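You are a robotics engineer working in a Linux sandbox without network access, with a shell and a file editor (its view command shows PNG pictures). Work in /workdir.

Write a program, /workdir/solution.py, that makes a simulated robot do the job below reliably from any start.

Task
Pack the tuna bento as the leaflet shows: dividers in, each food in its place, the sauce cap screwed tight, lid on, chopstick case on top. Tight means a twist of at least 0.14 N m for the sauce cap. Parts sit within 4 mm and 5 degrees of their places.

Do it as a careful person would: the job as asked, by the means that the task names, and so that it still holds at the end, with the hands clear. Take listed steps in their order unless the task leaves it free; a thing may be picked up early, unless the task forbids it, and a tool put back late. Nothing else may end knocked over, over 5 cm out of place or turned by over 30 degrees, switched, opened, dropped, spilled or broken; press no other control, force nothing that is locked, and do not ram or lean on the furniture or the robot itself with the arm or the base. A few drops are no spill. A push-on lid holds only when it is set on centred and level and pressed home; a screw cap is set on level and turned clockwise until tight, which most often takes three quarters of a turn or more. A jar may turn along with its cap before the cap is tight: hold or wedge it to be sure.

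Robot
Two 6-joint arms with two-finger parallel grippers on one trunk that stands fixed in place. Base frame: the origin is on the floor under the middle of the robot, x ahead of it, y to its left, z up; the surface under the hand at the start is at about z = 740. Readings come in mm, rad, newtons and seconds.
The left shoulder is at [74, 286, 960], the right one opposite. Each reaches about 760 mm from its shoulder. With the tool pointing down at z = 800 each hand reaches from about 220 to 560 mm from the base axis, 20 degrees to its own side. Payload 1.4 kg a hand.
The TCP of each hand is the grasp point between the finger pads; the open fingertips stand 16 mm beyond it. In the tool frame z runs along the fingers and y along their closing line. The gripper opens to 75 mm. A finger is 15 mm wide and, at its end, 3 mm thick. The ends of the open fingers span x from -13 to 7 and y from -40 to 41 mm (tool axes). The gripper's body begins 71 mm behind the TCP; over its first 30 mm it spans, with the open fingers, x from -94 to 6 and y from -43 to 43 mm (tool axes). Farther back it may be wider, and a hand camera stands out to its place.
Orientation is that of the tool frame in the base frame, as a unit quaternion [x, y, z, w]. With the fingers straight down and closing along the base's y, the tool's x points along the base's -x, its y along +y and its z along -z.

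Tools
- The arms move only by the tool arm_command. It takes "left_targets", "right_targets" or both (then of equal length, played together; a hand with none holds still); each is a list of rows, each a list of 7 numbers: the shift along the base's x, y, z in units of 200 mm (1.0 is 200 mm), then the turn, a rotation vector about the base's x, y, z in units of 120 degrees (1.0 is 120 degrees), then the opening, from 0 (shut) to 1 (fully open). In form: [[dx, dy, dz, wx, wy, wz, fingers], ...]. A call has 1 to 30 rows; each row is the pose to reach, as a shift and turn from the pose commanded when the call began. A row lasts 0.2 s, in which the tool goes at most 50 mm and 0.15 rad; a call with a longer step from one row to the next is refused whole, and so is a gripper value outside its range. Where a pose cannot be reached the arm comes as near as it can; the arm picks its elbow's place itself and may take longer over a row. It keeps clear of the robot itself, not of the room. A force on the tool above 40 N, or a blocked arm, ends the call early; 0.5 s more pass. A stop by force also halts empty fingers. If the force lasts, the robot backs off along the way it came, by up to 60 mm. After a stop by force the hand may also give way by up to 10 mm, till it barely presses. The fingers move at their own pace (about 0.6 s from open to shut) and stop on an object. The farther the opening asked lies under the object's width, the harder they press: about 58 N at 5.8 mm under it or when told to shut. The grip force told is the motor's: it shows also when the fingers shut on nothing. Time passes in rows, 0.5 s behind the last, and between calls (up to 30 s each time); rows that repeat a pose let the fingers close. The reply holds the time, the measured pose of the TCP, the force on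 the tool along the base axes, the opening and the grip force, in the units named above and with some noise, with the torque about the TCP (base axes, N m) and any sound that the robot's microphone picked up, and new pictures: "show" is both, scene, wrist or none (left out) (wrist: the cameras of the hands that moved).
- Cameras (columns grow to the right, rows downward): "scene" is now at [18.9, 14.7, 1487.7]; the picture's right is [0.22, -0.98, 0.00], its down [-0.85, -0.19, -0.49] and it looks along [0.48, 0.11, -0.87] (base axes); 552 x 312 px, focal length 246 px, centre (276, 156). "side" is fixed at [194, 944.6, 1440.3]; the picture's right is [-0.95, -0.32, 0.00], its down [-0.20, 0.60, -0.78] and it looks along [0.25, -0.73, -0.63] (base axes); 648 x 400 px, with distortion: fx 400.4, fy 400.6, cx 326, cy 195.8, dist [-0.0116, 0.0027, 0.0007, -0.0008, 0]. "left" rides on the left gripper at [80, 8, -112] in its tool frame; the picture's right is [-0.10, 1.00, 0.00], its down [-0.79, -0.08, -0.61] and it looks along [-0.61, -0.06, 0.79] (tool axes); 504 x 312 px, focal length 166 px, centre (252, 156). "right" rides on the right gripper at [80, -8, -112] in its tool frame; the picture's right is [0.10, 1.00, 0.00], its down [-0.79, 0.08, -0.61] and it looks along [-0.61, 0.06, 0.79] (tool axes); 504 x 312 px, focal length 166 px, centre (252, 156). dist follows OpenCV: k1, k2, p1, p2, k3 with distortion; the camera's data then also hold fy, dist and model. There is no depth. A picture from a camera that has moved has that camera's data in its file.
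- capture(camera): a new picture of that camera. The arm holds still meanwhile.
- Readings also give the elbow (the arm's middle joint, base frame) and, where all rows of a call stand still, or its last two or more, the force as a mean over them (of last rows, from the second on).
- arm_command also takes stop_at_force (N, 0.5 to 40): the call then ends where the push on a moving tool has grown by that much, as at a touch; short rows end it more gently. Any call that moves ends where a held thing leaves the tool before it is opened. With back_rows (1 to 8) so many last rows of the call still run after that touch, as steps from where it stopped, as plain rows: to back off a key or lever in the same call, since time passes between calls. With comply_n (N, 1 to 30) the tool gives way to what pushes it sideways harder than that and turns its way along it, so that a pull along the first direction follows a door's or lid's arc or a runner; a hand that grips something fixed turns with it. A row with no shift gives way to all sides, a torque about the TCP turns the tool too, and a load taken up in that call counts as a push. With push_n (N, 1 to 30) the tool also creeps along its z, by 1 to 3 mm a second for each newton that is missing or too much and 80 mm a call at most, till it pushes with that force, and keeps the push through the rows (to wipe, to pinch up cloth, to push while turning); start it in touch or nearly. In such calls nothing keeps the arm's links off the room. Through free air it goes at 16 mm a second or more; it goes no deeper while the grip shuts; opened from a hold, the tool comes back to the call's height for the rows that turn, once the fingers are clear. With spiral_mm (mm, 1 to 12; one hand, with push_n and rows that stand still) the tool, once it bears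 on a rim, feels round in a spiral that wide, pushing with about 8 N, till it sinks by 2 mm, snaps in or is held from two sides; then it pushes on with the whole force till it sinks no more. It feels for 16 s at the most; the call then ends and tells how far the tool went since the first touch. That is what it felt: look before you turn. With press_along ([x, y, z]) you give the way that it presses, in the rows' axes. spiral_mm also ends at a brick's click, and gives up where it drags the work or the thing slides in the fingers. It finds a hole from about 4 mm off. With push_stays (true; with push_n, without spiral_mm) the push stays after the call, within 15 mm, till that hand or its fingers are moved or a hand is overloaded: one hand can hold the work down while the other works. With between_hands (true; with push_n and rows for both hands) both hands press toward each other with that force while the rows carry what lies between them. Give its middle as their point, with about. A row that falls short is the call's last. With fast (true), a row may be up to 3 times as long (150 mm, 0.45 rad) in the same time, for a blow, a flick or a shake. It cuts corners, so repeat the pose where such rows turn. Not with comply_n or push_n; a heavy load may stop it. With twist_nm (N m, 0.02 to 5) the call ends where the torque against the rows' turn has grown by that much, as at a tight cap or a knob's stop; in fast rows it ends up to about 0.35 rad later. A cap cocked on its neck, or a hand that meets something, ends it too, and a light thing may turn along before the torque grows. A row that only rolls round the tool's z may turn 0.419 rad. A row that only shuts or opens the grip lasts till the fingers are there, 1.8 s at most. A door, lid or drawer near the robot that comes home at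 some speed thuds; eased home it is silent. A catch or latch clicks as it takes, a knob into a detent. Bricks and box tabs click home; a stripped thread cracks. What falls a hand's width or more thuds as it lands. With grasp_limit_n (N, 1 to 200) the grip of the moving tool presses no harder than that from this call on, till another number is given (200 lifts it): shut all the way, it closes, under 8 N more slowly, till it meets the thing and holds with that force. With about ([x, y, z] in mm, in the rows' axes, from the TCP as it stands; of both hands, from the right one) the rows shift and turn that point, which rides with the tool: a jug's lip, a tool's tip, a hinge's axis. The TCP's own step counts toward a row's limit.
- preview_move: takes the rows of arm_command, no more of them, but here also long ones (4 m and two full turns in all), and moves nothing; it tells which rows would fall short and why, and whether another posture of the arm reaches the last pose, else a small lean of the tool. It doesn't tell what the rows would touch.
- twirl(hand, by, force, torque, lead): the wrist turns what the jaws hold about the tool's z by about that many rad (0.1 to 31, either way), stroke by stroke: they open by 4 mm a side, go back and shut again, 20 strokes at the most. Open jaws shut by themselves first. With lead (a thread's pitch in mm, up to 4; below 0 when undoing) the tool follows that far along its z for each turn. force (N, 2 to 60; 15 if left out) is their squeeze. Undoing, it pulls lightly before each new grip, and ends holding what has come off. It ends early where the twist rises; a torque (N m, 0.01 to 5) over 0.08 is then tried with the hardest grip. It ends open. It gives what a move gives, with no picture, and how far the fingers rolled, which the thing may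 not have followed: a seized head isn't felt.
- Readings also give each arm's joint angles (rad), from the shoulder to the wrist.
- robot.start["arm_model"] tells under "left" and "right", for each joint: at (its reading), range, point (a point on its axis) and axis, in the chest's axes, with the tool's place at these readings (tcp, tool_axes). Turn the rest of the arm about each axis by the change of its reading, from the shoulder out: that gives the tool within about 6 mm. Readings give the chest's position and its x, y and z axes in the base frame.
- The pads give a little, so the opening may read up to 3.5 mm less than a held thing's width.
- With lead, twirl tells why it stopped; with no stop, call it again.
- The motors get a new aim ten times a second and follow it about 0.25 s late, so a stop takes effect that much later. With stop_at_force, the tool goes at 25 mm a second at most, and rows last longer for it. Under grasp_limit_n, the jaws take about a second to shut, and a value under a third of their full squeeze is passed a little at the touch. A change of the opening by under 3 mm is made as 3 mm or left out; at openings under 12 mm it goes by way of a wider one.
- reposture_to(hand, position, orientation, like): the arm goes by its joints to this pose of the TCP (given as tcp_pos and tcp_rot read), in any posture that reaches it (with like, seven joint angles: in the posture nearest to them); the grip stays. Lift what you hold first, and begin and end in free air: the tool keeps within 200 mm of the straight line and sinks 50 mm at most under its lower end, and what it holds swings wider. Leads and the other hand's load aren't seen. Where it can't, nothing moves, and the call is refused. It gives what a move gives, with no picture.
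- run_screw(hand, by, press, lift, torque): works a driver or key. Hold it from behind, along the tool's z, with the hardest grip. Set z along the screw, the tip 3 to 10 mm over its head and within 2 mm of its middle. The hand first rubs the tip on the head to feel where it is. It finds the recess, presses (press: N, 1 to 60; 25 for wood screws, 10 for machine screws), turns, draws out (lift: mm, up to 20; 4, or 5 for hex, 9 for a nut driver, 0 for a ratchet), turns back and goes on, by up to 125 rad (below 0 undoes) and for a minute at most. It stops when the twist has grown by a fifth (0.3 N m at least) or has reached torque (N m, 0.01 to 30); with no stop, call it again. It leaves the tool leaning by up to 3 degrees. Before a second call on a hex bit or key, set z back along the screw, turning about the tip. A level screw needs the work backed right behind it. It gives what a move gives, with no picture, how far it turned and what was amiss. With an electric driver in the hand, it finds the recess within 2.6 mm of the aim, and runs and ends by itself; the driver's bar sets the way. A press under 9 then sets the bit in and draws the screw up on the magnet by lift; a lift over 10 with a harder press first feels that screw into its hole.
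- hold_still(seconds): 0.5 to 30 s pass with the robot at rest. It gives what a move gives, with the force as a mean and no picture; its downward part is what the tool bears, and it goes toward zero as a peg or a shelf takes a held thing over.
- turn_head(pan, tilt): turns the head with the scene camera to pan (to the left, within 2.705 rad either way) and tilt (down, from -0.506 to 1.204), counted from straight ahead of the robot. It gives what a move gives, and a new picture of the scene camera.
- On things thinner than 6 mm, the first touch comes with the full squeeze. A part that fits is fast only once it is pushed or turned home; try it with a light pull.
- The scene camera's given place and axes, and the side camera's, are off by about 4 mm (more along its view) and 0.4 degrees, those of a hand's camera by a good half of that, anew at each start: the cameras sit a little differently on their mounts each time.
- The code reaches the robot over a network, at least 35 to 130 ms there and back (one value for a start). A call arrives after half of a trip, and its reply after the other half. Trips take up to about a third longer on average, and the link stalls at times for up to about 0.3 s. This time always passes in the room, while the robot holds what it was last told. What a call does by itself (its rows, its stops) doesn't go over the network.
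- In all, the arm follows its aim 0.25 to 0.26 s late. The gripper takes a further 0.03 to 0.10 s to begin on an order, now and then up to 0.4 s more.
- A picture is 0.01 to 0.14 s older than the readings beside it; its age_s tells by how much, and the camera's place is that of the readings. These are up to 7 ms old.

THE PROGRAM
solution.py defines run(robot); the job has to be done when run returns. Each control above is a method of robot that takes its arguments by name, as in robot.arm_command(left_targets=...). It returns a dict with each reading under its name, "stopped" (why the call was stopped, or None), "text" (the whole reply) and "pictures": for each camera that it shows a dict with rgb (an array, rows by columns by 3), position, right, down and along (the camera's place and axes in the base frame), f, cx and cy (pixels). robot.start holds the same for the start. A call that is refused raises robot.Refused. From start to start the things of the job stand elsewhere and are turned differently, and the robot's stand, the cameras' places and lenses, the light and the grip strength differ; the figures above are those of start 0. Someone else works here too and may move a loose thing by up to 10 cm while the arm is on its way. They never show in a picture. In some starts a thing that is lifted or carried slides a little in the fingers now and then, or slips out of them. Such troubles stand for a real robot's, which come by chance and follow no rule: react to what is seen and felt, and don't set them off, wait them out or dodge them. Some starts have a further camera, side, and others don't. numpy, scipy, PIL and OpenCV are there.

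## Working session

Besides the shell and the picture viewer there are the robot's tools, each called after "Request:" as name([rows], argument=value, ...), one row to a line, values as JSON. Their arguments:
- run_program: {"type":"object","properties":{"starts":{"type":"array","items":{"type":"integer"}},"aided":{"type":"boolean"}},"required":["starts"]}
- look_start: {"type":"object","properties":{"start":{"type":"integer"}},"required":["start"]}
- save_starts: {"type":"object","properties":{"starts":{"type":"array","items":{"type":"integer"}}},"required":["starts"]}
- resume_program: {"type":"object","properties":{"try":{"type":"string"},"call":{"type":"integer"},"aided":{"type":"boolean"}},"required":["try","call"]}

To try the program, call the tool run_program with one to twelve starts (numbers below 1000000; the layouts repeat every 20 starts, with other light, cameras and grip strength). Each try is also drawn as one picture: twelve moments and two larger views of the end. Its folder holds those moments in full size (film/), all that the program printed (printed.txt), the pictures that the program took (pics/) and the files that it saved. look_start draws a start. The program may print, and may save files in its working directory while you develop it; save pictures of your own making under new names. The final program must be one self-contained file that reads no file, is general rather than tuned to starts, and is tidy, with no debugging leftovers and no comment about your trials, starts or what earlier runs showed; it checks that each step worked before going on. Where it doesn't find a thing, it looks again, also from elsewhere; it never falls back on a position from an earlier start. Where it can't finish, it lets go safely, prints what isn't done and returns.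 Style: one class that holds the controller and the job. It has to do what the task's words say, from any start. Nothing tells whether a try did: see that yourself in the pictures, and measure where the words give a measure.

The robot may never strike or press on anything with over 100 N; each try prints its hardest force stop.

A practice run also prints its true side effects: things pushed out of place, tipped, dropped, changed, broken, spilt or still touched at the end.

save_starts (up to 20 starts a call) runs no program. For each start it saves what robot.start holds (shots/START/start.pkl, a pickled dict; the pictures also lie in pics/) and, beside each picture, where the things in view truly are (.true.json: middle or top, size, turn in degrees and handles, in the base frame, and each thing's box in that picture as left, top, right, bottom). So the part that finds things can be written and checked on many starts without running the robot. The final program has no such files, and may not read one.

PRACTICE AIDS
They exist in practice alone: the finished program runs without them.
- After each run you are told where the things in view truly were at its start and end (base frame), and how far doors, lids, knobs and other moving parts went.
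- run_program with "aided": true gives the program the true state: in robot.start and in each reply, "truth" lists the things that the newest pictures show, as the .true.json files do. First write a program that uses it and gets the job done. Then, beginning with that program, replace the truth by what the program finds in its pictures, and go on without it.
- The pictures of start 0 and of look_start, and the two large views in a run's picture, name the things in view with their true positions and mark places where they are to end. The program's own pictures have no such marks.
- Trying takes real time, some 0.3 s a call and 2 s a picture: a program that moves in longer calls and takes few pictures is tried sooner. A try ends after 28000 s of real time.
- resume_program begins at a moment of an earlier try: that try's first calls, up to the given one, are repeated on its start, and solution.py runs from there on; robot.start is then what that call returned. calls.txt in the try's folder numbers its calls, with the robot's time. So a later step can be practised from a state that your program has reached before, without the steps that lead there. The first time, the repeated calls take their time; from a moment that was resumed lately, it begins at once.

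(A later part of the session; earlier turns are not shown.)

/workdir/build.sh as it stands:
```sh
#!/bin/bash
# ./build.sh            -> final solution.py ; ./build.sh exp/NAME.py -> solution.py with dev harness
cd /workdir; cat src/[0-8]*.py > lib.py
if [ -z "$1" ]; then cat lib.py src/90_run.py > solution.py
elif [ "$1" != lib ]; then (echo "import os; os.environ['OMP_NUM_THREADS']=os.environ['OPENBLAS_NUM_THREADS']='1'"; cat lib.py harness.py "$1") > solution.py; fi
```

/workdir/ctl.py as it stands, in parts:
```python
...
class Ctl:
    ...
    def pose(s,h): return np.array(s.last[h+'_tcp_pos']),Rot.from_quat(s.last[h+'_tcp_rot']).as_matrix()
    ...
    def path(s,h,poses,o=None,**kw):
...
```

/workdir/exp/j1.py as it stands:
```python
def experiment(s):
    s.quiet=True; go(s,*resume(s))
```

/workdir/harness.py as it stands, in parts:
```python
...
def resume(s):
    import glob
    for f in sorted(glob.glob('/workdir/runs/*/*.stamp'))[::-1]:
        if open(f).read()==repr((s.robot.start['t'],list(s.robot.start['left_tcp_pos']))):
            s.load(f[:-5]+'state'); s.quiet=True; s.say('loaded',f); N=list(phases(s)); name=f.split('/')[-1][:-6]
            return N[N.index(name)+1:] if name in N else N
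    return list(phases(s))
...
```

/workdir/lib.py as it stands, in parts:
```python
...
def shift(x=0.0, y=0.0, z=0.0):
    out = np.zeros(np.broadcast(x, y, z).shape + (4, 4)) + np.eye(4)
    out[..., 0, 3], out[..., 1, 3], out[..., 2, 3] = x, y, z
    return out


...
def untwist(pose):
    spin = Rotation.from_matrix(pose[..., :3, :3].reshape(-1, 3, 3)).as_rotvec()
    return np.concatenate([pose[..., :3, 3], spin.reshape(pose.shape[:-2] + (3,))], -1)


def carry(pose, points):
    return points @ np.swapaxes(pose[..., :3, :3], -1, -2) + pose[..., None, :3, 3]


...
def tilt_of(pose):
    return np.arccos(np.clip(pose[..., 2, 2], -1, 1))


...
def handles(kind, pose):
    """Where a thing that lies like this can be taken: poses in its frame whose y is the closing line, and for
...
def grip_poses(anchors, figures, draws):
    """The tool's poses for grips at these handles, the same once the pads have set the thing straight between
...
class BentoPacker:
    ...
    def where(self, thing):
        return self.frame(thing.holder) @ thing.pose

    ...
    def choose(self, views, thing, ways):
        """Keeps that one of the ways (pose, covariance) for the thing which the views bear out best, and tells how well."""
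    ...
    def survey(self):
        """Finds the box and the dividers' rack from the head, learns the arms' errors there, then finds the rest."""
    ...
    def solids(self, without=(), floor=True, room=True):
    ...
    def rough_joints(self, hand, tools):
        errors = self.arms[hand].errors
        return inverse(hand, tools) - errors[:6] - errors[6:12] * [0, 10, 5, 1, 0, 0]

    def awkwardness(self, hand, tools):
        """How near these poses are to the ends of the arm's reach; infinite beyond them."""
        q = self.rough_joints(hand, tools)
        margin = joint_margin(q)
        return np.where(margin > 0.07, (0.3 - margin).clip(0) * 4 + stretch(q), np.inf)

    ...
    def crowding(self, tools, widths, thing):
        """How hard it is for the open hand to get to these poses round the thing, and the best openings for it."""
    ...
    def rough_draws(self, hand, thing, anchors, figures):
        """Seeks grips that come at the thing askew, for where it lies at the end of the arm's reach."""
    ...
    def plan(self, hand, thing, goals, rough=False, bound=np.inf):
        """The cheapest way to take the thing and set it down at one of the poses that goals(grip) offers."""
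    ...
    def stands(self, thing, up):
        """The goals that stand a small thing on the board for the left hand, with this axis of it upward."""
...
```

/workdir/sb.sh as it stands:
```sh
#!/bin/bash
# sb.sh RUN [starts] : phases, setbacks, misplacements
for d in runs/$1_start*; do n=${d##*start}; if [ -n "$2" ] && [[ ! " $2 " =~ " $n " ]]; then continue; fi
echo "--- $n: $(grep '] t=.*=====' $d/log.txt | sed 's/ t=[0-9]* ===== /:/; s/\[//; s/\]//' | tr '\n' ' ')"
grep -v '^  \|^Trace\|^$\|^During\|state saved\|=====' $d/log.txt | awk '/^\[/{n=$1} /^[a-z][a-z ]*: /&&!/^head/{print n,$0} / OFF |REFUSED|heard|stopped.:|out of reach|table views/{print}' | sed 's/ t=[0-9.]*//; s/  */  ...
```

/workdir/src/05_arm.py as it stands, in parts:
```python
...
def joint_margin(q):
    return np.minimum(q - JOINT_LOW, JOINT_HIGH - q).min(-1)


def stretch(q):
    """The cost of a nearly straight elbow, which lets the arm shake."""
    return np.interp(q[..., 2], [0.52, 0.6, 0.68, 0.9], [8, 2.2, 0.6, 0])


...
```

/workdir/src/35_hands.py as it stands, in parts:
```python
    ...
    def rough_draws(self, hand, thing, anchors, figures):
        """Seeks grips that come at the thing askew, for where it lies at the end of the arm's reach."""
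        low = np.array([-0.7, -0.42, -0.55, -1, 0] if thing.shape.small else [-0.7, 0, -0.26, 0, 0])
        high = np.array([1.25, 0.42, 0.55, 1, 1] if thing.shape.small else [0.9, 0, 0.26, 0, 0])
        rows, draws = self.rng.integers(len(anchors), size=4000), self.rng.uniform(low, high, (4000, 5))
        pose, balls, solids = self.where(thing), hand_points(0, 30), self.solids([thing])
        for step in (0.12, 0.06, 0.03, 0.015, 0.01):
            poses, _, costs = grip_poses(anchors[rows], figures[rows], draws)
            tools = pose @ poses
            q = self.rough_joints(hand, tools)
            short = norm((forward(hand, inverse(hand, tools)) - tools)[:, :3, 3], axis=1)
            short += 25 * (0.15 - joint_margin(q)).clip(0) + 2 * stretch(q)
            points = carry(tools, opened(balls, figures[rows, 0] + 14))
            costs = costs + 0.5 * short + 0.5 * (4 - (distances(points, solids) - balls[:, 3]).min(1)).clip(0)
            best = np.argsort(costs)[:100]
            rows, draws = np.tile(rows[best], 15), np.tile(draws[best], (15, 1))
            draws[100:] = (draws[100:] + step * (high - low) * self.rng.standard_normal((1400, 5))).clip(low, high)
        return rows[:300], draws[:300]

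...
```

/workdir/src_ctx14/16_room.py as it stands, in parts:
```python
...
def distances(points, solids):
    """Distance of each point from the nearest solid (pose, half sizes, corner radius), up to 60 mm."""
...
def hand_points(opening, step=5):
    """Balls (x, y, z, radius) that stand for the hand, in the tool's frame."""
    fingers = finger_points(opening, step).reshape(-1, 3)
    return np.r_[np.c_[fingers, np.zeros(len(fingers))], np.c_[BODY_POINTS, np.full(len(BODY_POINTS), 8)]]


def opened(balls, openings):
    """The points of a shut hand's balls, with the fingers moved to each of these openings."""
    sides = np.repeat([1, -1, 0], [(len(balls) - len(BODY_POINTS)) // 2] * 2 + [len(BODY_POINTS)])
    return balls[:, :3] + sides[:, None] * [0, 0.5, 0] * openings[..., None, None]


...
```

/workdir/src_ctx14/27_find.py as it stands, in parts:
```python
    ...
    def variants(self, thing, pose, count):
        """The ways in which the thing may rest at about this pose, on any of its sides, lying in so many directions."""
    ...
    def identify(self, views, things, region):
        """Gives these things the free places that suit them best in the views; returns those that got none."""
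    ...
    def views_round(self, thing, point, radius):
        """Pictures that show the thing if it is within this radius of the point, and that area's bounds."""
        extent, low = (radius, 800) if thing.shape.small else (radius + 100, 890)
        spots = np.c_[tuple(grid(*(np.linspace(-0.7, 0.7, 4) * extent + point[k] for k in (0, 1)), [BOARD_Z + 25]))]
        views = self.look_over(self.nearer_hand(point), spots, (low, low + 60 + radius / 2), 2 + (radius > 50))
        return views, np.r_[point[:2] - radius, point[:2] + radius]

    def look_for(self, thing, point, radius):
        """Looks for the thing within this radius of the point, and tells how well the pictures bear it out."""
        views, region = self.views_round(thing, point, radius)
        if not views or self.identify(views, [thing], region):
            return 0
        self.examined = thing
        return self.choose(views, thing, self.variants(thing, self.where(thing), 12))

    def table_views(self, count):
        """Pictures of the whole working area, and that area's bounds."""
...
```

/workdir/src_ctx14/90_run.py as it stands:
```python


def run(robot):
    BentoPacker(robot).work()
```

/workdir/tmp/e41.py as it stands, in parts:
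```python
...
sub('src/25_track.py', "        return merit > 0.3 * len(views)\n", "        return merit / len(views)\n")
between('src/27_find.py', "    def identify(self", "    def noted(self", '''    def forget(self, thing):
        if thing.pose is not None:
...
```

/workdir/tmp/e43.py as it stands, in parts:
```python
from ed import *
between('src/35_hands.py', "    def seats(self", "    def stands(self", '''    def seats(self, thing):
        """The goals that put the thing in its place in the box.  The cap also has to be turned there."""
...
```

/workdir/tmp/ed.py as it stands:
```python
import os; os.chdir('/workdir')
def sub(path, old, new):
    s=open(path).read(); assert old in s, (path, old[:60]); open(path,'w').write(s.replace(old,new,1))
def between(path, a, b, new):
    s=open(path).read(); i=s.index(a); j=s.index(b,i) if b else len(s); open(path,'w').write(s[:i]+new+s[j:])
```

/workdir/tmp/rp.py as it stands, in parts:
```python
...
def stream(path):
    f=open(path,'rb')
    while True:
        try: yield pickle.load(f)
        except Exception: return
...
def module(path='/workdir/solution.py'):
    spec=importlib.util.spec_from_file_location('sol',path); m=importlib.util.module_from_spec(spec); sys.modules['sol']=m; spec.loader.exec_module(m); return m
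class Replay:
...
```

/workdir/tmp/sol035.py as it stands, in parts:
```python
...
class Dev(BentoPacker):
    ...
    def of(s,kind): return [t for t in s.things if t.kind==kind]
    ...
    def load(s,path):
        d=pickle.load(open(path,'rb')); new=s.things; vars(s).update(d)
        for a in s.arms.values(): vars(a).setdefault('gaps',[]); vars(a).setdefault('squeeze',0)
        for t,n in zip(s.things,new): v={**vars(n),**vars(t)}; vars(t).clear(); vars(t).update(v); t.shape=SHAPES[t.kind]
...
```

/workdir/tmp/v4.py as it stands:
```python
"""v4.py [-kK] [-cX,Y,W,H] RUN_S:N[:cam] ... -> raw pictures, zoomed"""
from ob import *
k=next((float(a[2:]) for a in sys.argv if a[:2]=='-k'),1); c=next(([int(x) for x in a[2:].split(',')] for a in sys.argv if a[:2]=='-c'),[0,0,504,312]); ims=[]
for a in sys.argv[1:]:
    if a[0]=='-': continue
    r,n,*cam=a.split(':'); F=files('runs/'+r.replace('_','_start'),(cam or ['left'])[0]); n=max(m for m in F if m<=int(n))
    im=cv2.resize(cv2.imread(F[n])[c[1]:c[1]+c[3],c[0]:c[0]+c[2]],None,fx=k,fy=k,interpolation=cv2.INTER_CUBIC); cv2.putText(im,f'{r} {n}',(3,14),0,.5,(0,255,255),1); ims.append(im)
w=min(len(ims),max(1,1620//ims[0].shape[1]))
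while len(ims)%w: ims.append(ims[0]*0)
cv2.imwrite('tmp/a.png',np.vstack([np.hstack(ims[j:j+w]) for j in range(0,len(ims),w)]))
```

```bash
cd /workdir && cat src/16_room.py | sed -n 1,55p; cat > tmp/f3.py <<'E'
from rp import *
import time
m=module(); np.set_printoptions(precision=2,suppress=True,linewidth=170)
from numpy.linalg import inv,norm
os.chdir('/workdir/tmp/rp')
s=m.Dev(Replay('/workdir/runs/036_start15',9)); s.load('/workdir/tmp/f1.state')
th=max(s.of('rice ball'),key=lambda t:t.pose[0,3]); P0=th.pose.copy(); th.shunned=[]
for dx in (0,4,8):
    th.pose=m.shift(dx,-0.45*dx)@P0
    for seed in range(3):
        A,F=m.handles(th.kind,th.pose); rows,draws=s.rough_draws('left',th,A,F)
        poses,held,least=m.grip_poses(A[rows],F[rows],draws); T=th.pose@poses
        c,o=s.crowding(T,F[rows,0]+14*abs(draws[:,1]),th); aw=s.awkwardness('left',T)
        balls=m.hand_points(0); pts=m.carry(T[0],m.opened(balls,np.array([F[rows[0],0]+8+14*abs(draws[0,1])]))[0]); S=s.solids([th])
        G=np.array([m.distances(pts,[x])-balls[:,3] for x in S]); k=np.unravel_index(G.argmin(),G.shape)
        print(dx,F[rows[0]],draws[0],'least %.1f aw %.1f crowd %.1f'%(least[0],aw[0],c[0]),np.isfinite(c).sum(),'gap %.1f'%G.min(),S[k[0]][1],balls[k[1]],s.rough_joints('left',T[0]))
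E
python tmp/f3.py
```

```text
# ---------------------------------------------------------------- distances

def distances(points, solids):
    """Distance of each point from the nearest solid (pose, half sizes, corner radius), up to 60 mm."""
    flat = points.reshape(-1, 3).astype(np.float32)
    least, low, high = np.full(len(flat), 60.0), flat.min(0, initial=1e4), flat.max(0, initial=-1e4)
    for pose, half, corner in solids:
        middle, extent = pose[:3, 3], abs(pose[:3, :3]) @ half + 60
        if (middle - extent < high).all() and (middle + extent > low).all():
            near = np.flatnonzero(abs(flat[:, 2] - middle[2]) < extent[2])
            near = near[(abs(flat[near, :2] - middle[:2]) < extent[:2]).all(1)]
            x, y, z = (abs((flat[near] - middle) @ pose[:3, :3]) - half + [corner, corner, 0]).T
            side = np.hypot(x.clip(0), y.clip(0)) + np.minimum(np.maximum(x, y), 0) - corner
            gap = np.hypot(side.clip(0), z.clip(0)) + np.minimum(np.maximum(side, z), 0)
            least[near] = np.minimum(least[near], gap)
    return least.reshape(points.shape[:-1])


def hand_points(opening, step=5):
    """Balls (x, y, z, radius) that stand for the hand, in the tool's frame."""
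    fingers = finger_points(opening, step).reshape(-1, 3)
    return np.r_[np.c_[fingers, np.zeros(len(fingers))], np.c_[BODY_POINTS, np.full(len(BODY_POINTS), 8)]]


def opened(balls, openings):
    """The points of a shut hand's balls, with the fingers moved to each of these openings."""
    sides = np.repeat([1, -1, 0], [(len(balls) - len(BODY_POINTS)) // 2] * 2 + [len(BODY_POINTS)])
    return balls[:, :3] + sides[:, None] * [0, 0.5, 0] * openings[..., None, None]


def corner_points(shape, step=12):
    """Points along the edges of the shape's bulk."""
    x, y, z = shape.half
    if not shape.period:
        angle, height = grid(np.arange(16) * np.pi / 8, [-z, z])
        return np.c_[x * np.cos(angle), x * np.sin(angle), height]
    points = np.c_[tuple(grid(*(np.linspace(-1, 1, int(2 * half / step) + 2) for half in shape.half)))]
    return points[(abs(points) == 1).sum(1) >= 2] * shape.half


def straight(start, goal, step, slow=True):
    """Poses along a straight way, at most step mm apart, closer together towards the end."""
    way = untwist(inv(start) @ goal)
    count = max(norm(way[:3]) / step, norm(way[3:]) * 250 / step, 1)
    share = np.linspace(0, 1, int(count) + 2)[1:]
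    return start @ twist((share * (1.6 - 0.6 * share) if slow else share)[:, None] * way)


def in_sight(hand, tools, points):
    """Which points the hand's camera sees beside the open fingers, at each of the tool's poses."""
    seen = carry(inv(tools @ CAMERA_MOUNT[hand]), points)
    u, v = np.moveaxis(seen[..., :2] / seen[..., 2:].clip(1), -1, 0)
    return (abs(u) < 1.3) & (abs(v) < 0.8) & ((v < -0.22) | (abs(u) > 0.8 + v) | (abs(u) < 0.1) & (v < 0.1))


0 [31.    3.    0.7  15.    4.35] [-0.7  -0.24  0.5  -0.74  0.6 ] least 7.0 aw 0.7 crowd inf 72 gap -0.2 [2000. 2000.   50.] [ 4. -3. 16.  0.] [-0.44  1.35  0.71  0.19 -0.08 -0.8 ]
0 [31.    3.    0.7  15.    4.35] [-0.7  -0.21  0.5  -0.56  0.81] least 5.6 aw 1.5 crowd 2.4 284 gap 0.8 [2000. 2000.   50.] [ 4. -3. 16.  0.] [-0.45  1.38  0.65  0.22 -0.04 -0.78]
0 [31.    0.5   0.95 15.    4.35] [-0.7  -0.18  0.52 -0.49  0.23] least 5.2 aw 0.8 crowd inf 3 gap -0.2 [2000. 2000.   50.] [ 4. -3. 16.  0.] [-0.45  1.36  0.69  0.19 -0.01 -0.76]
4 [31.    0.5   0.95 15.    4.35] [-0.7  -0.37  0.53 -0.51  0.75] least 6.4 aw 0.7 crowd 2.2 234 gap 1.1 [2000. 2000.   50.] [ 4. -3. 16.  0.] [-0.42  1.36  0.7   0.18 -0.17 -0.92]
4 [31.    0.5   0.95 15.    4.35] [-0.7  -0.24  0.53 -0.53  0.95] least 6.0 aw 1.1 crowd 1.2 300 gap 2.5 [2000. 2000.   50.] [ 4. -3. 16.  0.] [-0.44  1.37  0.67  0.19 -0.06 -0.82]
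4 [31.    0.5   0.95 15.    4.35] [ 0.51 -0.42 -0.48  0.46  0.83] least 6.1 aw inf crowd 2.0 290 gap 3.6 [2000. 2000.   50.] [-8.  3. 16.  0.] [-0.33  1.37  0.73  0.31 -0.14  2.13]
8 [31.    0.5   0.95 15.    4.35] [ 0.5  -0.41 -0.54  0.34  0.5 ] least 6.0 aw inf crowd 3.8 129 gap 1.0 [2000. 2000.   50.] [-8.  3. 16.  0.] [-0.35  1.37  0.75  0.25 -0.09  2.13]
8 [31.    0.5   0.95 15.    4.35] [-0.7  -0.31  0.55 -0.56  1.  ] least 6.5 aw 1.4 crowd 1.5 300 gap 2.1 [2000. 2000.   50.] [ 4. -3. 16.  0.] [-0.43  1.38  0.66  0.19 -0.11 -0.88]
8 [31.    0.5   0.95 15.    4.35] [ 0.52 -0.4  -0.53  0.47  0.95] least 6.4 aw inf crowd 2.5 288 gap 3.1 [161.4 441.    5. ] [-94.  46. -71.   8.] [-0.34  1.35  0.78  0.24 -0.1   2.13]
```

```bash
cd /workdir && python - <<'E'
import sys; sys.path.insert(0,'tmp')
from ed import *
sub('src/35_hands.py',"""            short += 25 * (0.15 - joint_margin(q)).clip(0) + 2 * stretch(q)
            points = carry(tools, opened(balls, figures[rows, 0] + 14))
            costs = costs + 0.5 * short + 0.5 * (4 - (distances(points, solids) - balls[:, 3]).min(1)).clip(0)
""","""            points = carry(tools, opened(balls, figures[rows, 0] + 14))
            gap, margin = (distances(points, solids) - balls[:, 3]).min(1), joint_margin(q)
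            costs += 0.5 * short + stretch(q) + 4 * (0.3 - margin).clip(0) + 50 * (0.12 - margin).clip(0)
            costs += 0.4 * (5 - gap).clip(0) + (2.5 - gap).clip(0)
""")
sub('src/35_hands.py',"low = np.array([-0.7, -0.42, -0.55, -1, 0] if","low = np.array([-0.85, -0.42, -0.55, -1, 0] if")
sub('src/35_hands.py',"for step in (0.12, 0.06, 0.03, 0.015, 0.01):","for step in (0.15, 0.1, 0.06, 0.04, 0.025, 0.015, 0.01):")
E
./build.sh exp/j1.py; python tmp/f2.py
```

```text
-10 left cost 5.0/7.1 q [-0.37  1.35  0.68  0.23 -0.21 -0.22] tip [ 0.   8.  -0.6] askew 9 tilt 48 open 53 right none 3.4s
-10 left cost 5.0/7.1 q [-0.37  1.34  0.7   0.22 -0.2  -0.21] tip [0.  7.9 0.6] askew 10 tilt 48 open 53 right none 3.1s
-5 left cost 5.7/8.0 q [-0.38  1.35  0.69  0.21 -0.22 -0.39] tip [0.1 7.9 2.8] askew 4 tilt 49 open 51 right cost 13.3/15.5 q [ 0.51  1.43  0.6   0.19 -0.37 -0.99] tip [0.3 4.6 3.7] askew 29 tilt 54 open 45 3.1s
-5 left cost 5.7/7.9 q [-0.39  1.36  0.68  0.2  -0.12 -0.14] tip [0.  7.8 0. ] askew 15 tilt 49 open 55 right cost 17.2/20.0 q [0.48 1.43 0.56 0.22 0.01 0.49] tip [-6.4 -0.3  3.6] askew 12 tilt 52 open 57 2.7s
0 left cost 6.2/8.8 q [-0.41  1.36  0.68  0.19 -0.12 -0.48] tip [0.2 8.  3.2] askew 8 tilt 50 open 51 right none 2.6s
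0 left cost 6.2/8.8 q [-0.4   1.36  0.68  0.19 -0.15 -0.48] tip [0.2 7.5 3.6] askew 7 tilt 50 open 51 right none 3.0s
4 left cost 6.9/9.7 q [-0.42  1.36  0.68  0.16 -0.08 -0.53] tip [0.2 7.8 3.4] askew 10 tilt 51 open 51 right none 3.0s
4 left cost 6.9/9.7 q [-0.43  1.36  0.69  0.16 -0.06 -0.56] tip [0.3 7.9 3.7] askew 10 tilt 51 open 45 right none 3.0s
8 left cost 7.9/10.4 q [-0.45  1.37  0.68  0.13 -0.01 -0.64] tip [0.3 7.7 3.7] askew 13 tilt 52 open 40 right none 2.8s
8 left cost 8.2/10.7 q [-0.44  1.38  0.68  0.13 -0.04 -0.66] tip [0.3 7.3 2.8] askew 14 tilt 51 open 40 right none 2.8s
12 left cost 8.7/11.0 q [-0.45  1.39  0.68  0.1  -0.01 -0.7 ] tip [0.3 7.7 3.7] askew 15 tilt 53 open 40 right none 2.7s
12 left cost 8.6/11.0 q [-0.45  1.39  0.68  0.1   0.   -0.68] tip [0.3 7.9 3.7] askew 15 tilt 53 open 40 right none 2.7s
```

```bash
cd /workdir && python - <<'E'
import sys; sys.path.insert(0,'tmp')
from ed import *
sub('src/27_find.py','''        views, region = self.views_round(thing, point, radius)
        if not views or self.identify(views, [thing], region):
            return 0
        self.examined = thing
        return self.choose(views, thing, self.variants(thing, self.where(thing), 12))
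''','''        views, region = self.views_round(thing, point, radius)
        ways = self.variants(thing, thing.pose, 1) if thing is self.box and thing.pose is not None else []
        if views and not self.identify(views, [thing], region):
            ways += self.variants(thing, self.where(thing), 12)
        self.examined = thing
        return self.choose(views, thing, ways) if views else 0
''')
E
grep -n "def resting_turns" -A14 src/17_match.py; ./build.sh exp/j1.py; cat mock.py | head -40; time python mock.py 15 | tail -15
```

```text
10:def resting_turns(kind, tumbled):
11-    """The ways in which a thing may lie, upright first, each with the height of its middle.
12-
13-    Things that look alike from above and below, or from all sides, have fewer ways that can be told apart.
14-    """
15-    shape = SHAPES[kind]
16-    x, y, z = shape.half
17-    ways = [(np.eye(4), z)]
18-    if shape.small and kind not in ('rice ball', 'omelette', 'cap'):
19-        ways += [(turn(1, np.pi / 2), x)] + [(turn(1, np.pi), z)] * (tumbled and kind != 'roll')
20-    if kind.endswith('divider') and tumbled:
21-        ways += [(turn(0, np.pi / 2), y)]
22-    return ways
23-
24-
"""kinematic mock: python mock.py START...  (runs solution.py with vision stubbed)"""
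import os,sys,pickle,json,time; os.environ['OMP_NUM_THREADS']=os.environ['OPENBLAS_NUM_THREADS']='1'
sys.path.insert(0,'/workdir'); os.makedirs('/workdir/tmp/mock',exist_ok=True); os.chdir('/workdir/tmp/mock')
import solution as S; from solution import *
class Mock:
    class Refused(Exception): pass
    def __init__(s,n):
        s.start=pickle.load(open(f'/workdir/shots/{n}/start.pkl','rb')); s.t=0; s.n=n
        s.start['truth']=pickle.load(open('/workdir/tmp/truths.pkl','rb'))[n]
        p=S.BentoPacker(SimpleNamespace(start=s.start)); s.cmd={h:a.q.copy() for h,a in p.arms.items()}; s.q={h:q.copy() for h,q in s.cmd.items()}; s.w={h:75. for h in SIDE}; s.want=0
    def reply(s):
        r=dict(t=s.t,stopped=None,pictures={},text='')
        for h,q in s.q.items():
            k=SIDE[h]; r[h+'_joint angles']=[-k*q[0],q[1],0,q[2],q[3],k*q[4]+np.pi/2,k*q[5]]; r[h+'_tcp_pos']=forward(h,q)[:3,3]; r[h+'_width']=s.w[h]; r[h+'_ft_force']=[0,0,0]; r[h+'_grip_force']=0; r[h+'_torque']=[0,0,0]
        return r
    def reposture_to(s,hand,position,orientation):
        T=shift(*position); T[:3,:3]=Rotation.from_quat(orientation).as_matrix(); s.cmd[hand]=inverse(hand,T); s.t+=.8; return s.reply()
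    def arm_command(s,**kw):
        for h in SIDE:
            rows=np.array(kw.get(h+'_targets',[]))
            if len(rows):
                T0=forward(h,s.cmd[h]); prev=T0; s.t+=.2*len(rows)+.6
                for r in rows:
                    T=twist(np.r_[0,0,0,r[3:6]*120*DEG])@T0; T[:3,3]=T0[:3,3]+r[:3]*200; d=untwist(inv(prev)@T); prev=T
                    assert norm(d[:3])<=50 and norm(d[3:])<=.15,d
                    q=s.cmd[h]=inverse(h,T); q=q+JOINT_SINK; lag=friction_lag(h,q); s.q[h]=np.clip(s.q[h],q-lag,q+lag)
                    assert joint_margin(q)>-.03,('out of reach',h,q)
                s.w[h]=r[6]*75 or s.want
        return s.reply()
    def capture(s,camera): s.t+=.3; return dict(pictures={camera:None})
    def turn_head(s,**k): return s.reply()
    def twirl(s,**k): return s.reply()
    def hold_still(s,**k): return s.reply()
S.MOCK=True
S.Dev.view_of=lambda s,c,p:SimpleNamespace(hand=c,q=s.arms[c].q,slack=s.arms[c].slack,n=0)
S.Dev.observe=lambda s,v,t,*a,**k:True
S.Dev.shown=lambda s,v,t:0
S.centre_on=lambda v,sh,p:(p,1)
def look_for(s,thing,*a): thing.doubtful=False; return True
S.Dev.look_for=look_for
  File "/workdir/solution.py", line 2023, in inspect
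    self.check_dividers(view)
    ~~~~~~~~~~~~~~~~~~~^^^^^^
  File "/workdir/solution.py", line 2037, in check_dividers
    angle = swivel(view, inv(self.camera(view)) @ self.where(self.box) @ divider.place)
  File "/workdir/solution.py", line 624, in swivel
    pixels = project(view, carry(pose @ shift(y=aside) @ turn(2, angle), lines)).astype(np.float32)
             ~~~~~~~^^^^^^^^^^^^^^^^^^^^^^^^^^^^^^^^^^^^^^^^^^^^^^^^^^^^^^^^^^^^
  File "/workdir/solution.py", line 407, in project
    return points[..., :2] / np.maximum(points[..., 2:], 1) * view.f + view.centre
                                                              ^^^^^^
AttributeError: 'types.SimpleNamespace' object has no attribute 'f'

[177] t=277 done fan AttributeError: 'types.SimpleNamespace' object has no attribute 'f' real 41 cpu 41
   sim 278 s, cpu 41 s
real	0m42.141s
user	0m40.146s
sys	0m0.770s
```

```bash
cd /workdir && sed -i 's/^S.centre_on=lambda v,sh,p:(p,1)/S.centre_on=lambda v,sh,p:(p,1); S.swivel=lambda v,p:0/' mock.py && (python mock.py 15 | grep -v "grasp miss\|SITS\|release\|height\|state saved" | cut -c1-170 | tail -32)
```

```text
  File "/workdir/solution.py", line 2477, in fetch
    self.stage(thing)
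    ~~~~~~~~~~^^^^^^^
  File "/workdir/solution.py", line 2356, in stage
    raise RuntimeError(f'no hand can take the {thing.kind}')
RuntimeError: no hand can take the cap

During handling of the above exception, another exception occurred:

Traceback (most recent call last):
  File "/workdir/solution.py", line 2694, in run
    try: experiment(s)
         ~~~~~~~~~~^^^
  File "/workdir/solution.py", line 2698, in experiment
    s.quiet=True; go(s,*resume(s))
                  ~~^^^^^^^^^^^^^^
  File "/workdir/solution.py", line 2682, in go
    s.say('=====',name); s.setbacks=s.sweeps=0; phases(s)[name](); s.save(name); s.done=name
                                                ~~~~~~~~~~~~~~~^^
  File "/workdir/solution.py", line 2679, in <lambda>
    cap=lambda:s.attempt('cap',s.seal_pot),check=lambda:s.attempt('check',s.check_over),lid=pack('lid'),case=pack('case'))
               ~~~~~~~~~^^^^^^^^^^^^^^^^^^
  File "/workdir/solution.py", line 2507, in attempt
    self.back_off()
    ~~~~~~~~~~~~~^^
  File "/workdir/solution.py", line 2650, in back_off
    if s.setbacks>LIMIT: raise KeyError('too many setbacks')
                         ^^^^^^^^^^^^^^^^^^^^^^^^^^^^^^^^^^^
KeyError: 'too many setbacks'

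[606] t=1056 done pot KeyError: 'too many setbacks' real 81 cpu 81
   sim 1056 s, cpu 81 s
```

```bash
cd /workdir && sed -n 40,80p mock.py && grep -c "" solution.py && diff <(cat src_ctx14/*.py) <(cat src/*.py)
```

```text
S.Dev.look_for=look_for
_f=S.Dev.face_fan
S.Dev.face_fan=lambda s:True
S.lengthwise=lambda *a:0
S.Dev.hold_pot=lambda s:True
_p=S.Dev.pack
def pack(s,kind):
    if kind==os.environ.get('PUSH'): s.box.pose=shift(85,-35)@s.box.pose@turn(2,.65)
    _p(s,kind)
S.Dev.pack=pack
S.Dev.twist_tight=lambda s,t:True
_g=S.Dev.grasp
def grasp(s,hand,thing,grip): s.robot._r.want=27.5 if getattr(thing,'lies',0) and grip.width<40 else min(grip.width,37 if 'closed' in thing.kind else 99); return _g(s,hand,thing,grip)
S.Dev.grasp=grasp
_sp=S.Dev.sees_pot
def sees_pot(s,g): s.nsp=getattr(s,'nsp',0)+1; _sp(s,g); return s.nsp%2==1
S.Dev.sees_pot=sees_pot
def survey(s):
    n=s.robot._r.n; arms=s.arms; s.load(f'/workdir/runs/{"023" if n<10 else "024"}_start{n}/survey.state'); s.arms=arms
    for a in arms.values(): a.margin=15
    for h in SIDE: s.arms[h].errors[:]=0
    T=s.robot.start['truth']; off=s.dividers[0].pose[:3,3]-[t for t in T if t['name']=='long divider'][0]['centre']; off[2]=0
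    for th in s.things[1:3]+s.things[6:]:
        if th.pose is None: th.pose=shift(430,-300,767.8)@turn(1,np.pi/2)
        th.pose=shift(*-off)@th.pose; th.tumbled=False
    keep={id(t):t.pose for t in s.things}; s.from_truth(); s.set_room(s.dividers[0].pose@turn(2,np.pi/2))
    s.pot.pose=shift(*s.pot.pose[:2,3],767.8 if n in(11,18) else 764.5)@turn(1,np.pi/2*(n in(11,18)))
    for th in s.things[6:17]:
        t=min(s.truth(th.kind),key=lambda t:norm(t['centre']-th.pose[:3,3])); b=s.beyond_board(th.pose[:3,3]); out=unit(s.beyond_board(th.pose[:3,3]+np.eye(3))-b)
        if t['tilt']==90 and th.kind=='rice ball': continue
        if t['tilt']==90 and th.kind=='tuna': th.pose=th.pose@turn(1,np.pi/2)
        elif t['tilt']: th.pose[:3,:3]=Rotation.from_rotvec(t['tilt']*DEG*np.cross([0,0,1],out)).as_matrix()@th.pose[:3,:3]
    for th in s.things:
        if th.kind=='rice ball' and s.beyond_board(th.pose[:3,3])>-14:
            a=th.pose[:3,0]@s.outward(th.pose[:3,3]); th.ambiguous=abs(a)>.45; th.pose=th.pose@turn(2,np.pi*(a<0)); th.lies=min(s.truth(th.kind),key=lambda t:norm(t['centre']-th.pose[:3,3]))['tilt']==90
    for h in SIDE: s.park(h)
S.Dev.survey=survey
if __name__=='__main__':
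    for n in sys.argv[1:]:
        t0=time.time(); m=Mock(int(n)); print('== start',n); S.run(m); print(f'   sim {m.t:.0f} s, cpu {time.time()-t0:.0f} s')
2698
119a120,124
> def stretch(q):
>     """The cost of a nearly straight elbow, which lets the arm shake."""
>     return np.interp(q[..., 2], [0.52, 0.6, 0.68, 0.9], [8, 2.2, 0.6, 0])
> 
> 
838c843,844
<             cost + 1.2 * abs(pitch) + 4 * abs(skew) + 4 * abs(incline) + 0.06 * abs(along) + 0.15 * rise)
---
>             cost + 1.2 * abs(pitch) + 4 * abs(skew) + 4 * abs(incline) + 0.15 * rise
>             + np.interp(abs(along), [0, 8, 16], [0, 0.5, 4.5]))
1371,1372c1377,1379
<         if not views or self.identify(views, [thing], region):
<             return 0
---
>         ways = self.variants(thing, thing.pose, 1) if thing is self.box and thing.pose is not None else []
>         if views and not self.identify(views, [thing], region):
>             ways += self.variants(thing, self.where(thing), 12)
1374c1381
<         return self.choose(views, thing, self.variants(thing, self.where(thing), 12))
---
>         return self.choose(views, thing, ways) if views else 0
1491c1498
<         """How near these poses are to the ends of the arm's reach; infinite beyond them.  A stretched arm shakes."""
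---
>         """How near these poses are to the ends of the arm's reach; infinite beyond them."""
1494,1495c1501
<         stretch = np.interp(q[..., 2], [0.52, 0.68, 0.9], [8, 0.6, 0])
<         return np.where(margin > 0.07, (0.3 - margin).clip(0) * 4 + stretch, np.inf)
---
>         return np.where(margin > 0.07, (0.3 - margin).clip(0) * 4 + stretch(q), np.inf)
1625c1631
<         low = np.array([-0.7, -0.42, -0.55, -1, 0] if thing.shape.small else [-0.7, 0, -0.26, 0, 0])
---
>         low = np.array([-0.85, -0.42, -0.55, -1, 0] if thing.shape.small else [-0.7, 0, -0.26, 0, 0])
1629c1635
<         for step in (0.12, 0.06, 0.03, 0.015, 0.01):
---
>         for step in (0.15, 0.1, 0.06, 0.04, 0.025, 0.015, 0.01):
1634d1639
<             short += 25 * np.maximum(0.2 - joint_margin(q), 0.75 - q[:, 2]).clip(0)
1636c1641,1643
<             costs = costs + 0.5 * short + 0.5 * (4 - (distances(points, solids) - balls[:, 3]).min(1)).clip(0)
---
>             gap, margin = (distances(points, solids) - balls[:, 3]).min(1), joint_margin(q)
>             costs += 0.5 * short + stretch(q) + 4 * (0.3 - margin).clip(0) + 50 * (0.12 - margin).clip(0)
>             costs += 0.4 * (5 - gap).clip(0) + (2.5 - gap).clip(0)
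```

```bash
cd /workdir && (python mock.py 15 > tmp/mock15.txt 2>&1; grep -v "grasp miss\|SITS\|release\|height\|state saved" tmp/mock15.txt | cut -c1-170 | grep -n "rice\|=====\|cap\|pot" | head -50)
```

```text
2:[0] t=0 ===== survey
3:[4] t=9 ===== box
7:[54] t=92 ===== dividers
11:[137] t=202 ===== fan
12:[137] t=202 ===== tuna
19:[261] t=433 ===== omelette
24:[344] t=584 ===== rice
25:[344] t=584 PICK rice ball left [710.  12. 754.] tilt 0 tool tilt 52 askew 13 open 40/31 cost 8.5/11.2 -> [434.6 -24.  766.2] yaw 90 tilt 4
26:[352] t=599  GAUGE rice ball 31.0 31.0 [0.0]
27:[360] t=614 PICK rice ball left [446.5 168.1 764.5] tilt 0 tool tilt 0 askew 0 open 51/31 cost 0.1/2.2 -> [434.6 -24.  764.5] yaw -50 tilt 0
28:[367] t=623  GAUGE rice ball 31.0 31.0 [0.0]
29:[375] t=634 PICK rice ball left [446.6 168.3 764.5] tilt 0 tool tilt 0 askew 0 open 68/48 cost 0.1/2.0 -> [491.4 561.8 774.5] yaw 105 tilt 0
30:[395] t=664 PICK rice ball right [648. -96. 764.] tilt 0 tool tilt 35 askew 0 open 51/31 cost 1.6/3.5 -> [434.6 -24.  764.5] yaw -90 tilt 0
31:[412] t=698 PICK rice ball left [434.6 -24.  764.5] tilt 0 tool tilt 8 askew 0 open 68/48 cost 0.9/2.0 -> [500.7 527.  774.5] yaw 105 tilt 0
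32:[440] t=749 ===== cups
36:[502] t=863 ===== rolls
41:[585] t=1021 ===== pot
42:[585] t=1021 PICK pot left [385.9  24.  764.5] tilt 0 tool tilt 0 askew 0 open 56/36 cost 0.1/0.8 -> [454.9 365.6 774.5] yaw 30 tilt 0
43:[606] t=1056 ===== cap
44:cap: no hand can take the cap
46:cap: no hand can take the cap
48:cap: no hand can take the cap
50:cap: no hand can take the cap
52:cap: no hand can take the cap
54:cap: no hand can take the cap
60:  File "/workdir/solution.py", line 2271, in seal_pot
61:    self.close_pot()
63:  File "/workdir/solution.py", line 2241, in close_pot
64:    if self.fetch(cap) is None:
71:RuntimeError: no hand can take the cap
83:    s.say('=====',name); s.setbacks=s.sweeps=0; phases(s)[name](); s.save(name); s.done=name
86:    cap=lambda:s.attempt('cap',s.seal_pot),check=lambda:s.attempt('check',s.check_over),lid=pack('lid'),case=pack('case'))
96:[606] t=1056 done pot KeyError: 'too many setbacks' real 85 cpu 85
```

```bash
cd /workdir && cat > tmp/f4.py <<'E'
from rp import *
m=module(); np.set_printoptions(precision=1,suppress=True,linewidth=170)
os.chdir('/workdir/tmp/rp')
for p in ('/workdir/runs/024_start15/survey.state','/workdir/runs/036_start15/survey.state','/workdir/runs/036_start15/omelette.state','/workdir/tmp/mock/pot.state'):
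    s=m.Dev(Replay('/workdir/runs/036_start15',9)); s.load(p)
    print(p); print(*['%s %s t%.0f d%d;'%(t.kind,s.where(t)[:3,3].round(),m.tilt_of(s.where(t))/m.DEG,t.doubtful) for t in (s.cap,s.pot,s.box,s.lid,s.case) if t.pose is not None])
E
python tmp/f4.py
```

```text
/workdir/runs/024_start15/survey.state
cap [ 327. -128.  745.] t0 d1; pot [376.  30. 764.] t0 d0; box [561. 177. 776.] t1 d0; lid [518. 583. 759.] t1 d0; case [511. 378. 759.] t0 d0;
/workdir/runs/036_start15/survey.state
cap [ 330. -128.  755.] t0 d1; pot [380.  30. 765.] t0 d1; box [563. 178. 777.] t0 d0; lid [520. 586. 759.] t0 d0; case [513. 376. 759.] t0 d0;
/workdir/runs/036_start15/omelette.state
cap [ 328. -128.  753.] t24 d0; pot [378.  29. 765.] t0 d0; divided box [475. 458. 777.] t0 d0; lid [441. 728. 751.] t0 d0; case [346. 367. 759.] t0 d0;
/workdir/tmp/mock/pot.state
cap [ 337. -134.  745.] t0 d0; pot [455. 366. 774.] t0 d0; divided box [475. 455. 778.] t0 d0; lid [416. 755. 751.] t0 d0; case [356. 365. 759.] t0 d0;
```

Request:
look_start(start=15)

```text
t: 0.0
left_tcp_pos: [297.9, 145.7, 1025.8]
left_tcp_rot: [0.006, 1.0, -0.008, 0.0]
left_ft_force: [0.2, 0.0, -0.3]
left_torque: [-0.02, -0.01, -0.04]
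left_width: 74.9
left_grip_force: 0.2
left_joint angles: [0.494, 0.199, 0.0, 1.424, 1.513, 1.557, 0.482]
left_elbow: [123.9, 265.9, 1219.2]
right_tcp_pos: [276.6, -441.6, 974.6]
right_tcp_rot: [0.008, 1.0, -0.002, -0.012]
right_ft_force: [0.0, -0.2, -0.2]
right_torque: [0.02, 0.04, -0.01]
right_width: 74.9
right_grip_force: 0.1
right_joint angles: [-0.49, 0.112, 0.0, 1.733, 1.316, 1.585, -0.476]
right_elbow: [103.8, -323.0, 1222.0]
chest position: [-0.1, 0.0, 960.0]
chest axes: [[1.0, -0.0002, 0.0], [0.0002, 1.0, 0.0], [0.0, 0.0, 1.0]]
head pan, tilt: [0.019, 1.016]
pictures: runs/039_start15/pics/000_scene.png, runs/039_start15/pics/000_right.png, runs/039_start15/pics/000_left.png, runs/039_start15/pics/000_side.png
```

```bash
cd /workdir && python - <<'E'
import cv2
a=cv2.imread('runs/039_start15/pics/000_scene.png'); b=cv2.imread('runs/039_start15/pics/000_left.png')
print(a.shape,b.shape)
cv2.imwrite('tmp/a.png',cv2.resize(a,None,fx=2,fy=2,interpolation=cv2.INTER_CUBIC))
E
grep -n "cap" runs/036_start15/log.txt | head
```

```text
(312, 552, 3) (312, 504, 3)
57:[101] t=290  look for cap [ 329.5 -127.9  754.9] 30 from 95 0.70 tilt 24
```

View /workdir/tmp/a.png

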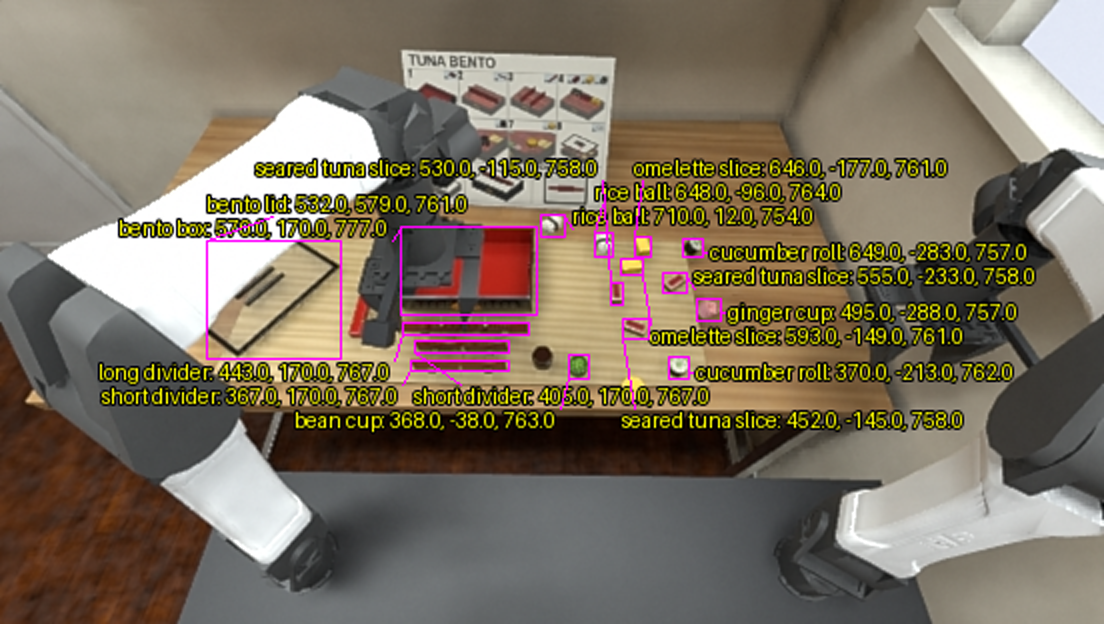

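```bash
cd /workdir && python tmp/v4.py -k2 036_15:97 036_15:99 036_15:101 >/dev/null 2>&1; cp tmp/a.png tmp/b_cap.png; python - <<'E'
import cv2
a=cv2.imread('/workdir/runs/039_start15/pics/000_scene.png')
cv2.imwrite('/workdir/tmp/c_scene.png',cv2.resize(a,None,fx=2,fy=2,interpolation=cv2.INTER_CUBIC))
E
```

```text
(no output)
```

```bash
cd /workdir && cat > tmp/f5.py <<'E'
from rp import *
m=module(); np.set_printoptions(precision=2,suppress=True,linewidth=170)
from numpy.linalg import inv,norm
os.chdir('/workdir/tmp/rp')
s=m.Dev(Replay('/workdir/runs/036_start15',9)); s.load('/workdir/runs/036_start15/omelette.state'); th=s.cap
for hand in m.SIDE:
  for rough in (False,True):
    w=s.plan(hand,th,s.stands(th,np.eye(3)[2]),rough,21)
    if w is None: print(hand,rough,'none'); continue
    g=w.grip; T=th.pose@g.pose
    print(hand,rough,'cost %.1f/%.1f tip %s askew %.0f tilt %.0f open %.0f'%(g.cost,w.cost,m.carry(g.pose,np.array([[-2,0,16.]]))[0].round(1),norm(m.untwist(inv(g.pose)@g.held)[3:])/m.DEG,m.tilt_of(T@m.FLIP)/m.DEG,g.opening))
E
python tmp/f5.py; grep -n "===== rice" runs/036_start15/log.txt; cat runs/036_start15/omelette.stamp
```

```text
left False cost 0.4/2.7 tip [ 0.4  0.2 -0.6] askew 0 tilt 17 open 59
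left True cost 0.6/2.6 tip [0.4 0.2 0.1] askew 1 tilt 18 open 59
right False cost 0.6/3.0 tip [-0.5 -0.3 -0.3] askew 0 tilt 12 open 59
right True cost 0.8/2.8 tip [-0.5 -0.3 -0.1] askew 1 tilt 15 open 59
128:[556] t=997 ===== rice
(997.4, [542.5, 460.9, 875.1])
```

Request:
resume_program(try="036_start15", call=556, aided=true)

```text
start 15: the program ran to its end; ended at 1448 s after 189 calls; force stops 0; side effects: none; picture: runs/040_start15/film.png
truly, at the start (base frame, mm): bento box middle [570.0, 170.0, 777.0], turned -90.0 degrees; long divider middle [443.0, 170.0, 767.0], turned -90.0 degrees; bento lid middle [532.0, 579.0, 761.0], turned -32.0 degrees; short divider middle [405.0, 170.0, 767.0], turned -90.0 degrees; short divider middle [367.0, 170.0, 767.0], turned -90.0 degrees; rice ball middle [710.0, 12.0, 754.0], turned -135.0 degrees; omelette slice middle [593.0, -149.0, 761.0], turned -170.0 degrees; cucumber roll middle [649.0, -283.0, 757.0], turned -47.0 degrees; rice ball middle [648.0, -96.0, 764.0], turned -79.0 degrees; omelette slice middle [646.0, -177.0, 761.0], turned -81.0 degrees; cucumber roll middle [370.0, -213.0, 762.0], turned -108.0 degrees; seared tuna slice middle [452.0, -145.0, 758.0], turned 156.0 degrees; seared tuna slice middle [530.0, -115.0, 758.0], turned -90.0 degrees; seared tuna slice middle [555.0, -233.0, 758.0], turned -143.0 degrees; bean cup middle [368.0, -38.0, 763.0], turned -59.0 degrees; ginger cup middle [495.0, -288.0, 757.0], turned 17.0 degrees
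truly, at the end (base frame, mm): bento box middle [486.0, 451.0, 777.0], turned -60.0 degrees; long divider middle [487.0, 451.0, 777.0], turned -60.0 degrees; bento lid middle [454.0, 723.0, 751.0], turned 0.0 degrees; short divider middle [467.0, 487.0, 777.0], turned 30.0 degrees; short divider middle [507.0, 416.0, 777.0], turned 30.0 degrees; rice ball middle [710.0, 12.0, 754.0], turned -135.0 degrees; omelette slice middle [556.0, 418.0, 771.0], turned 120.0 degrees; cucumber roll middle [649.0, -283.0, 757.0], turned -47.0 degrees; rice ball middle [648.0, -96.0, 764.0], turned -79.0 degrees; omelette slice middle [573.0, 388.0, 771.0], turned -60.0 degrees; cucumber roll middle [370.0, -213.0, 762.0], turned -108.0 degrees; seared tuna slice middle [512.0, 492.0, 768.0], turned 120.0 degrees; seared tuna slice middle [535.0, 452.0, 768.0], turned 121.0 degrees; seared tuna slice middle [526.0, 473.0, 768.0], turned -60.0 degrees; bean cup middle [368.0, -38.0, 763.0], turned -59.0 degrees; ginger cup middle [495.0, -288.0, 757.0], turned 17.0 degrees
[189] t=1448 done survey KeyError: 'too many sweeps' real 244 cpu 35
```

```bash
cd /workdir && head -5 runs/040_start15/log.txt | cut -c1-200; python - <<'E'
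import sys; sys.path.insert(0,'tmp')
from rp import stream
c=next(stream('runs/040_start15/calls.pkl')); print(c[3]['t'],c[3]['left_tcp_pos'])
for c in stream('runs/036_start15/calls.pkl'):
    if 553<=c[0]<=558: print(c[0],c[1],c[3].get('t'),c[3].get('left_tcp_pos'))
E
sed -n 552,560p runs/036_start15/calls.txt | cut -c1-120
```

```text
[0] t=997 ===== survey
[30] t=1065  see long divider  FAILED 0.17 0.36
[34] t=1074 table views
[56] t=1124 state saved survey
[56] t=1124 ===== box
997.4 [542.8, 461.3, 875.2]
553 arm_command 995.4 [559.7, 428.3, 875.5]
554 capture None None
555 arm_command 997.4 [542.5, 460.9, 875.1]
556 capture None None
557 arm_command 1002.6 [629.0, 95.3, 852.9]
558 capture None None
552 994.2 s arm_command
553 995.4 s arm_command
554 995.5 s capture
555 997.4 s arm_command
556 997.4 s capture
557 1002.6 s arm_command
558 1002.7 s capture
559 1009.4 s arm_command
560 1011.1 s arm_command
```

```bash
cd /workdir && python - <<'E'
import sys; sys.path.insert(0,'tmp')
from ed import *
sub('harness.py',"        if open(f).read()==repr((s.robot.start['t'],list(s.robot.start['left_tcp_pos']))):",
"        t,p=eval(open(f).read())\n        if s.robot.start['t']>0 and abs(t-s.robot.start['t'])<.35 and norm(np.subtract(p,s.robot.start['left_tcp_pos']))<2:")
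E
./build.sh exp/j1.py; grep -c "eval(open" solution.py
```

```text
1
```

Request:
resume_program(try="036_start15", call=556, aided=true)

```text
start 15: the program ran to its end; ended at 2099 s after 615 calls; force stops 0; side effects: none; picture: runs/041_start15/film.png
truly, at the start (base frame, mm): bento box middle [570.0, 170.0, 777.0], turned -90.0 degrees; long divider middle [443.0, 170.0, 767.0], turned -90.0 degrees; bento lid middle [532.0, 579.0, 761.0], turned -32.0 degrees; short divider middle [405.0, 170.0, 767.0], turned -90.0 degrees; short divider middle [367.0, 170.0, 767.0], turned -90.0 degrees; rice ball middle [710.0, 12.0, 754.0], turned -135.0 degrees; omelette slice middle [593.0, -149.0, 761.0], turned -170.0 degrees; cucumber roll middle [649.0, -283.0, 757.0], turned -47.0 degrees; rice ball middle [648.0, -96.0, 764.0], turned -79.0 degrees; omelette slice middle [646.0, -177.0, 761.0], turned -81.0 degrees; cucumber roll middle [370.0, -213.0, 762.0], turned -108.0 degrees; seared tuna slice middle [452.0, -145.0, 758.0], turned 156.0 degrees; seared tuna slice middle [530.0, -115.0, 758.0], turned -90.0 degrees; seared tuna slice middle [555.0, -233.0, 758.0], turned -143.0 degrees; bean cup middle [368.0, -38.0, 763.0], turned -59.0 degrees; ginger cup middle [495.0, -288.0, 757.0], turned 17.0 degrees
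truly, at the end (base frame, mm): bento box middle [486.0, 451.0, 777.0], turned -60.0 degrees; long divider middle [487.0, 451.0, 777.0], turned -60.0 degrees; bento lid middle [454.0, 723.0, 751.0], turned 0.0 degrees; short divider middle [467.0, 487.0, 777.0], turned 30.0 degrees; short divider middle [507.0, 416.0, 777.0], turned 30.0 degrees; rice ball middle [474.0, 557.0, 774.0], turned -60.0 degrees; omelette slice middle [556.0, 418.0, 771.0], turned 120.0 degrees; cucumber roll middle [417.0, 483.0, 772.0], turned -34.0 degrees; rice ball middle [492.0, 526.0, 774.0], turned 120.0 degrees; omelette slice middle [573.0, 388.0, 771.0], turned -60.0 degrees; cucumber roll middle [400.0, 514.0, 772.0], turned -165.0 degrees; seared tuna slice middle [512.0, 492.0, 768.0], turned 120.0 degrees; seared tuna slice middle [535.0, 452.0, 768.0], turned 121.0 degrees; seared tuna slice middle [526.0, 472.0, 768.0], turned -60.0 degrees; bean cup middle [441.0, 447.0, 773.0], turned -75.0 degrees; ginger cup middle [458.0, 415.0, 773.0], turned 135.0 degrees
[615] t=2099 done pot KeyError: 'too many sweeps' real 818 cpu 85
```

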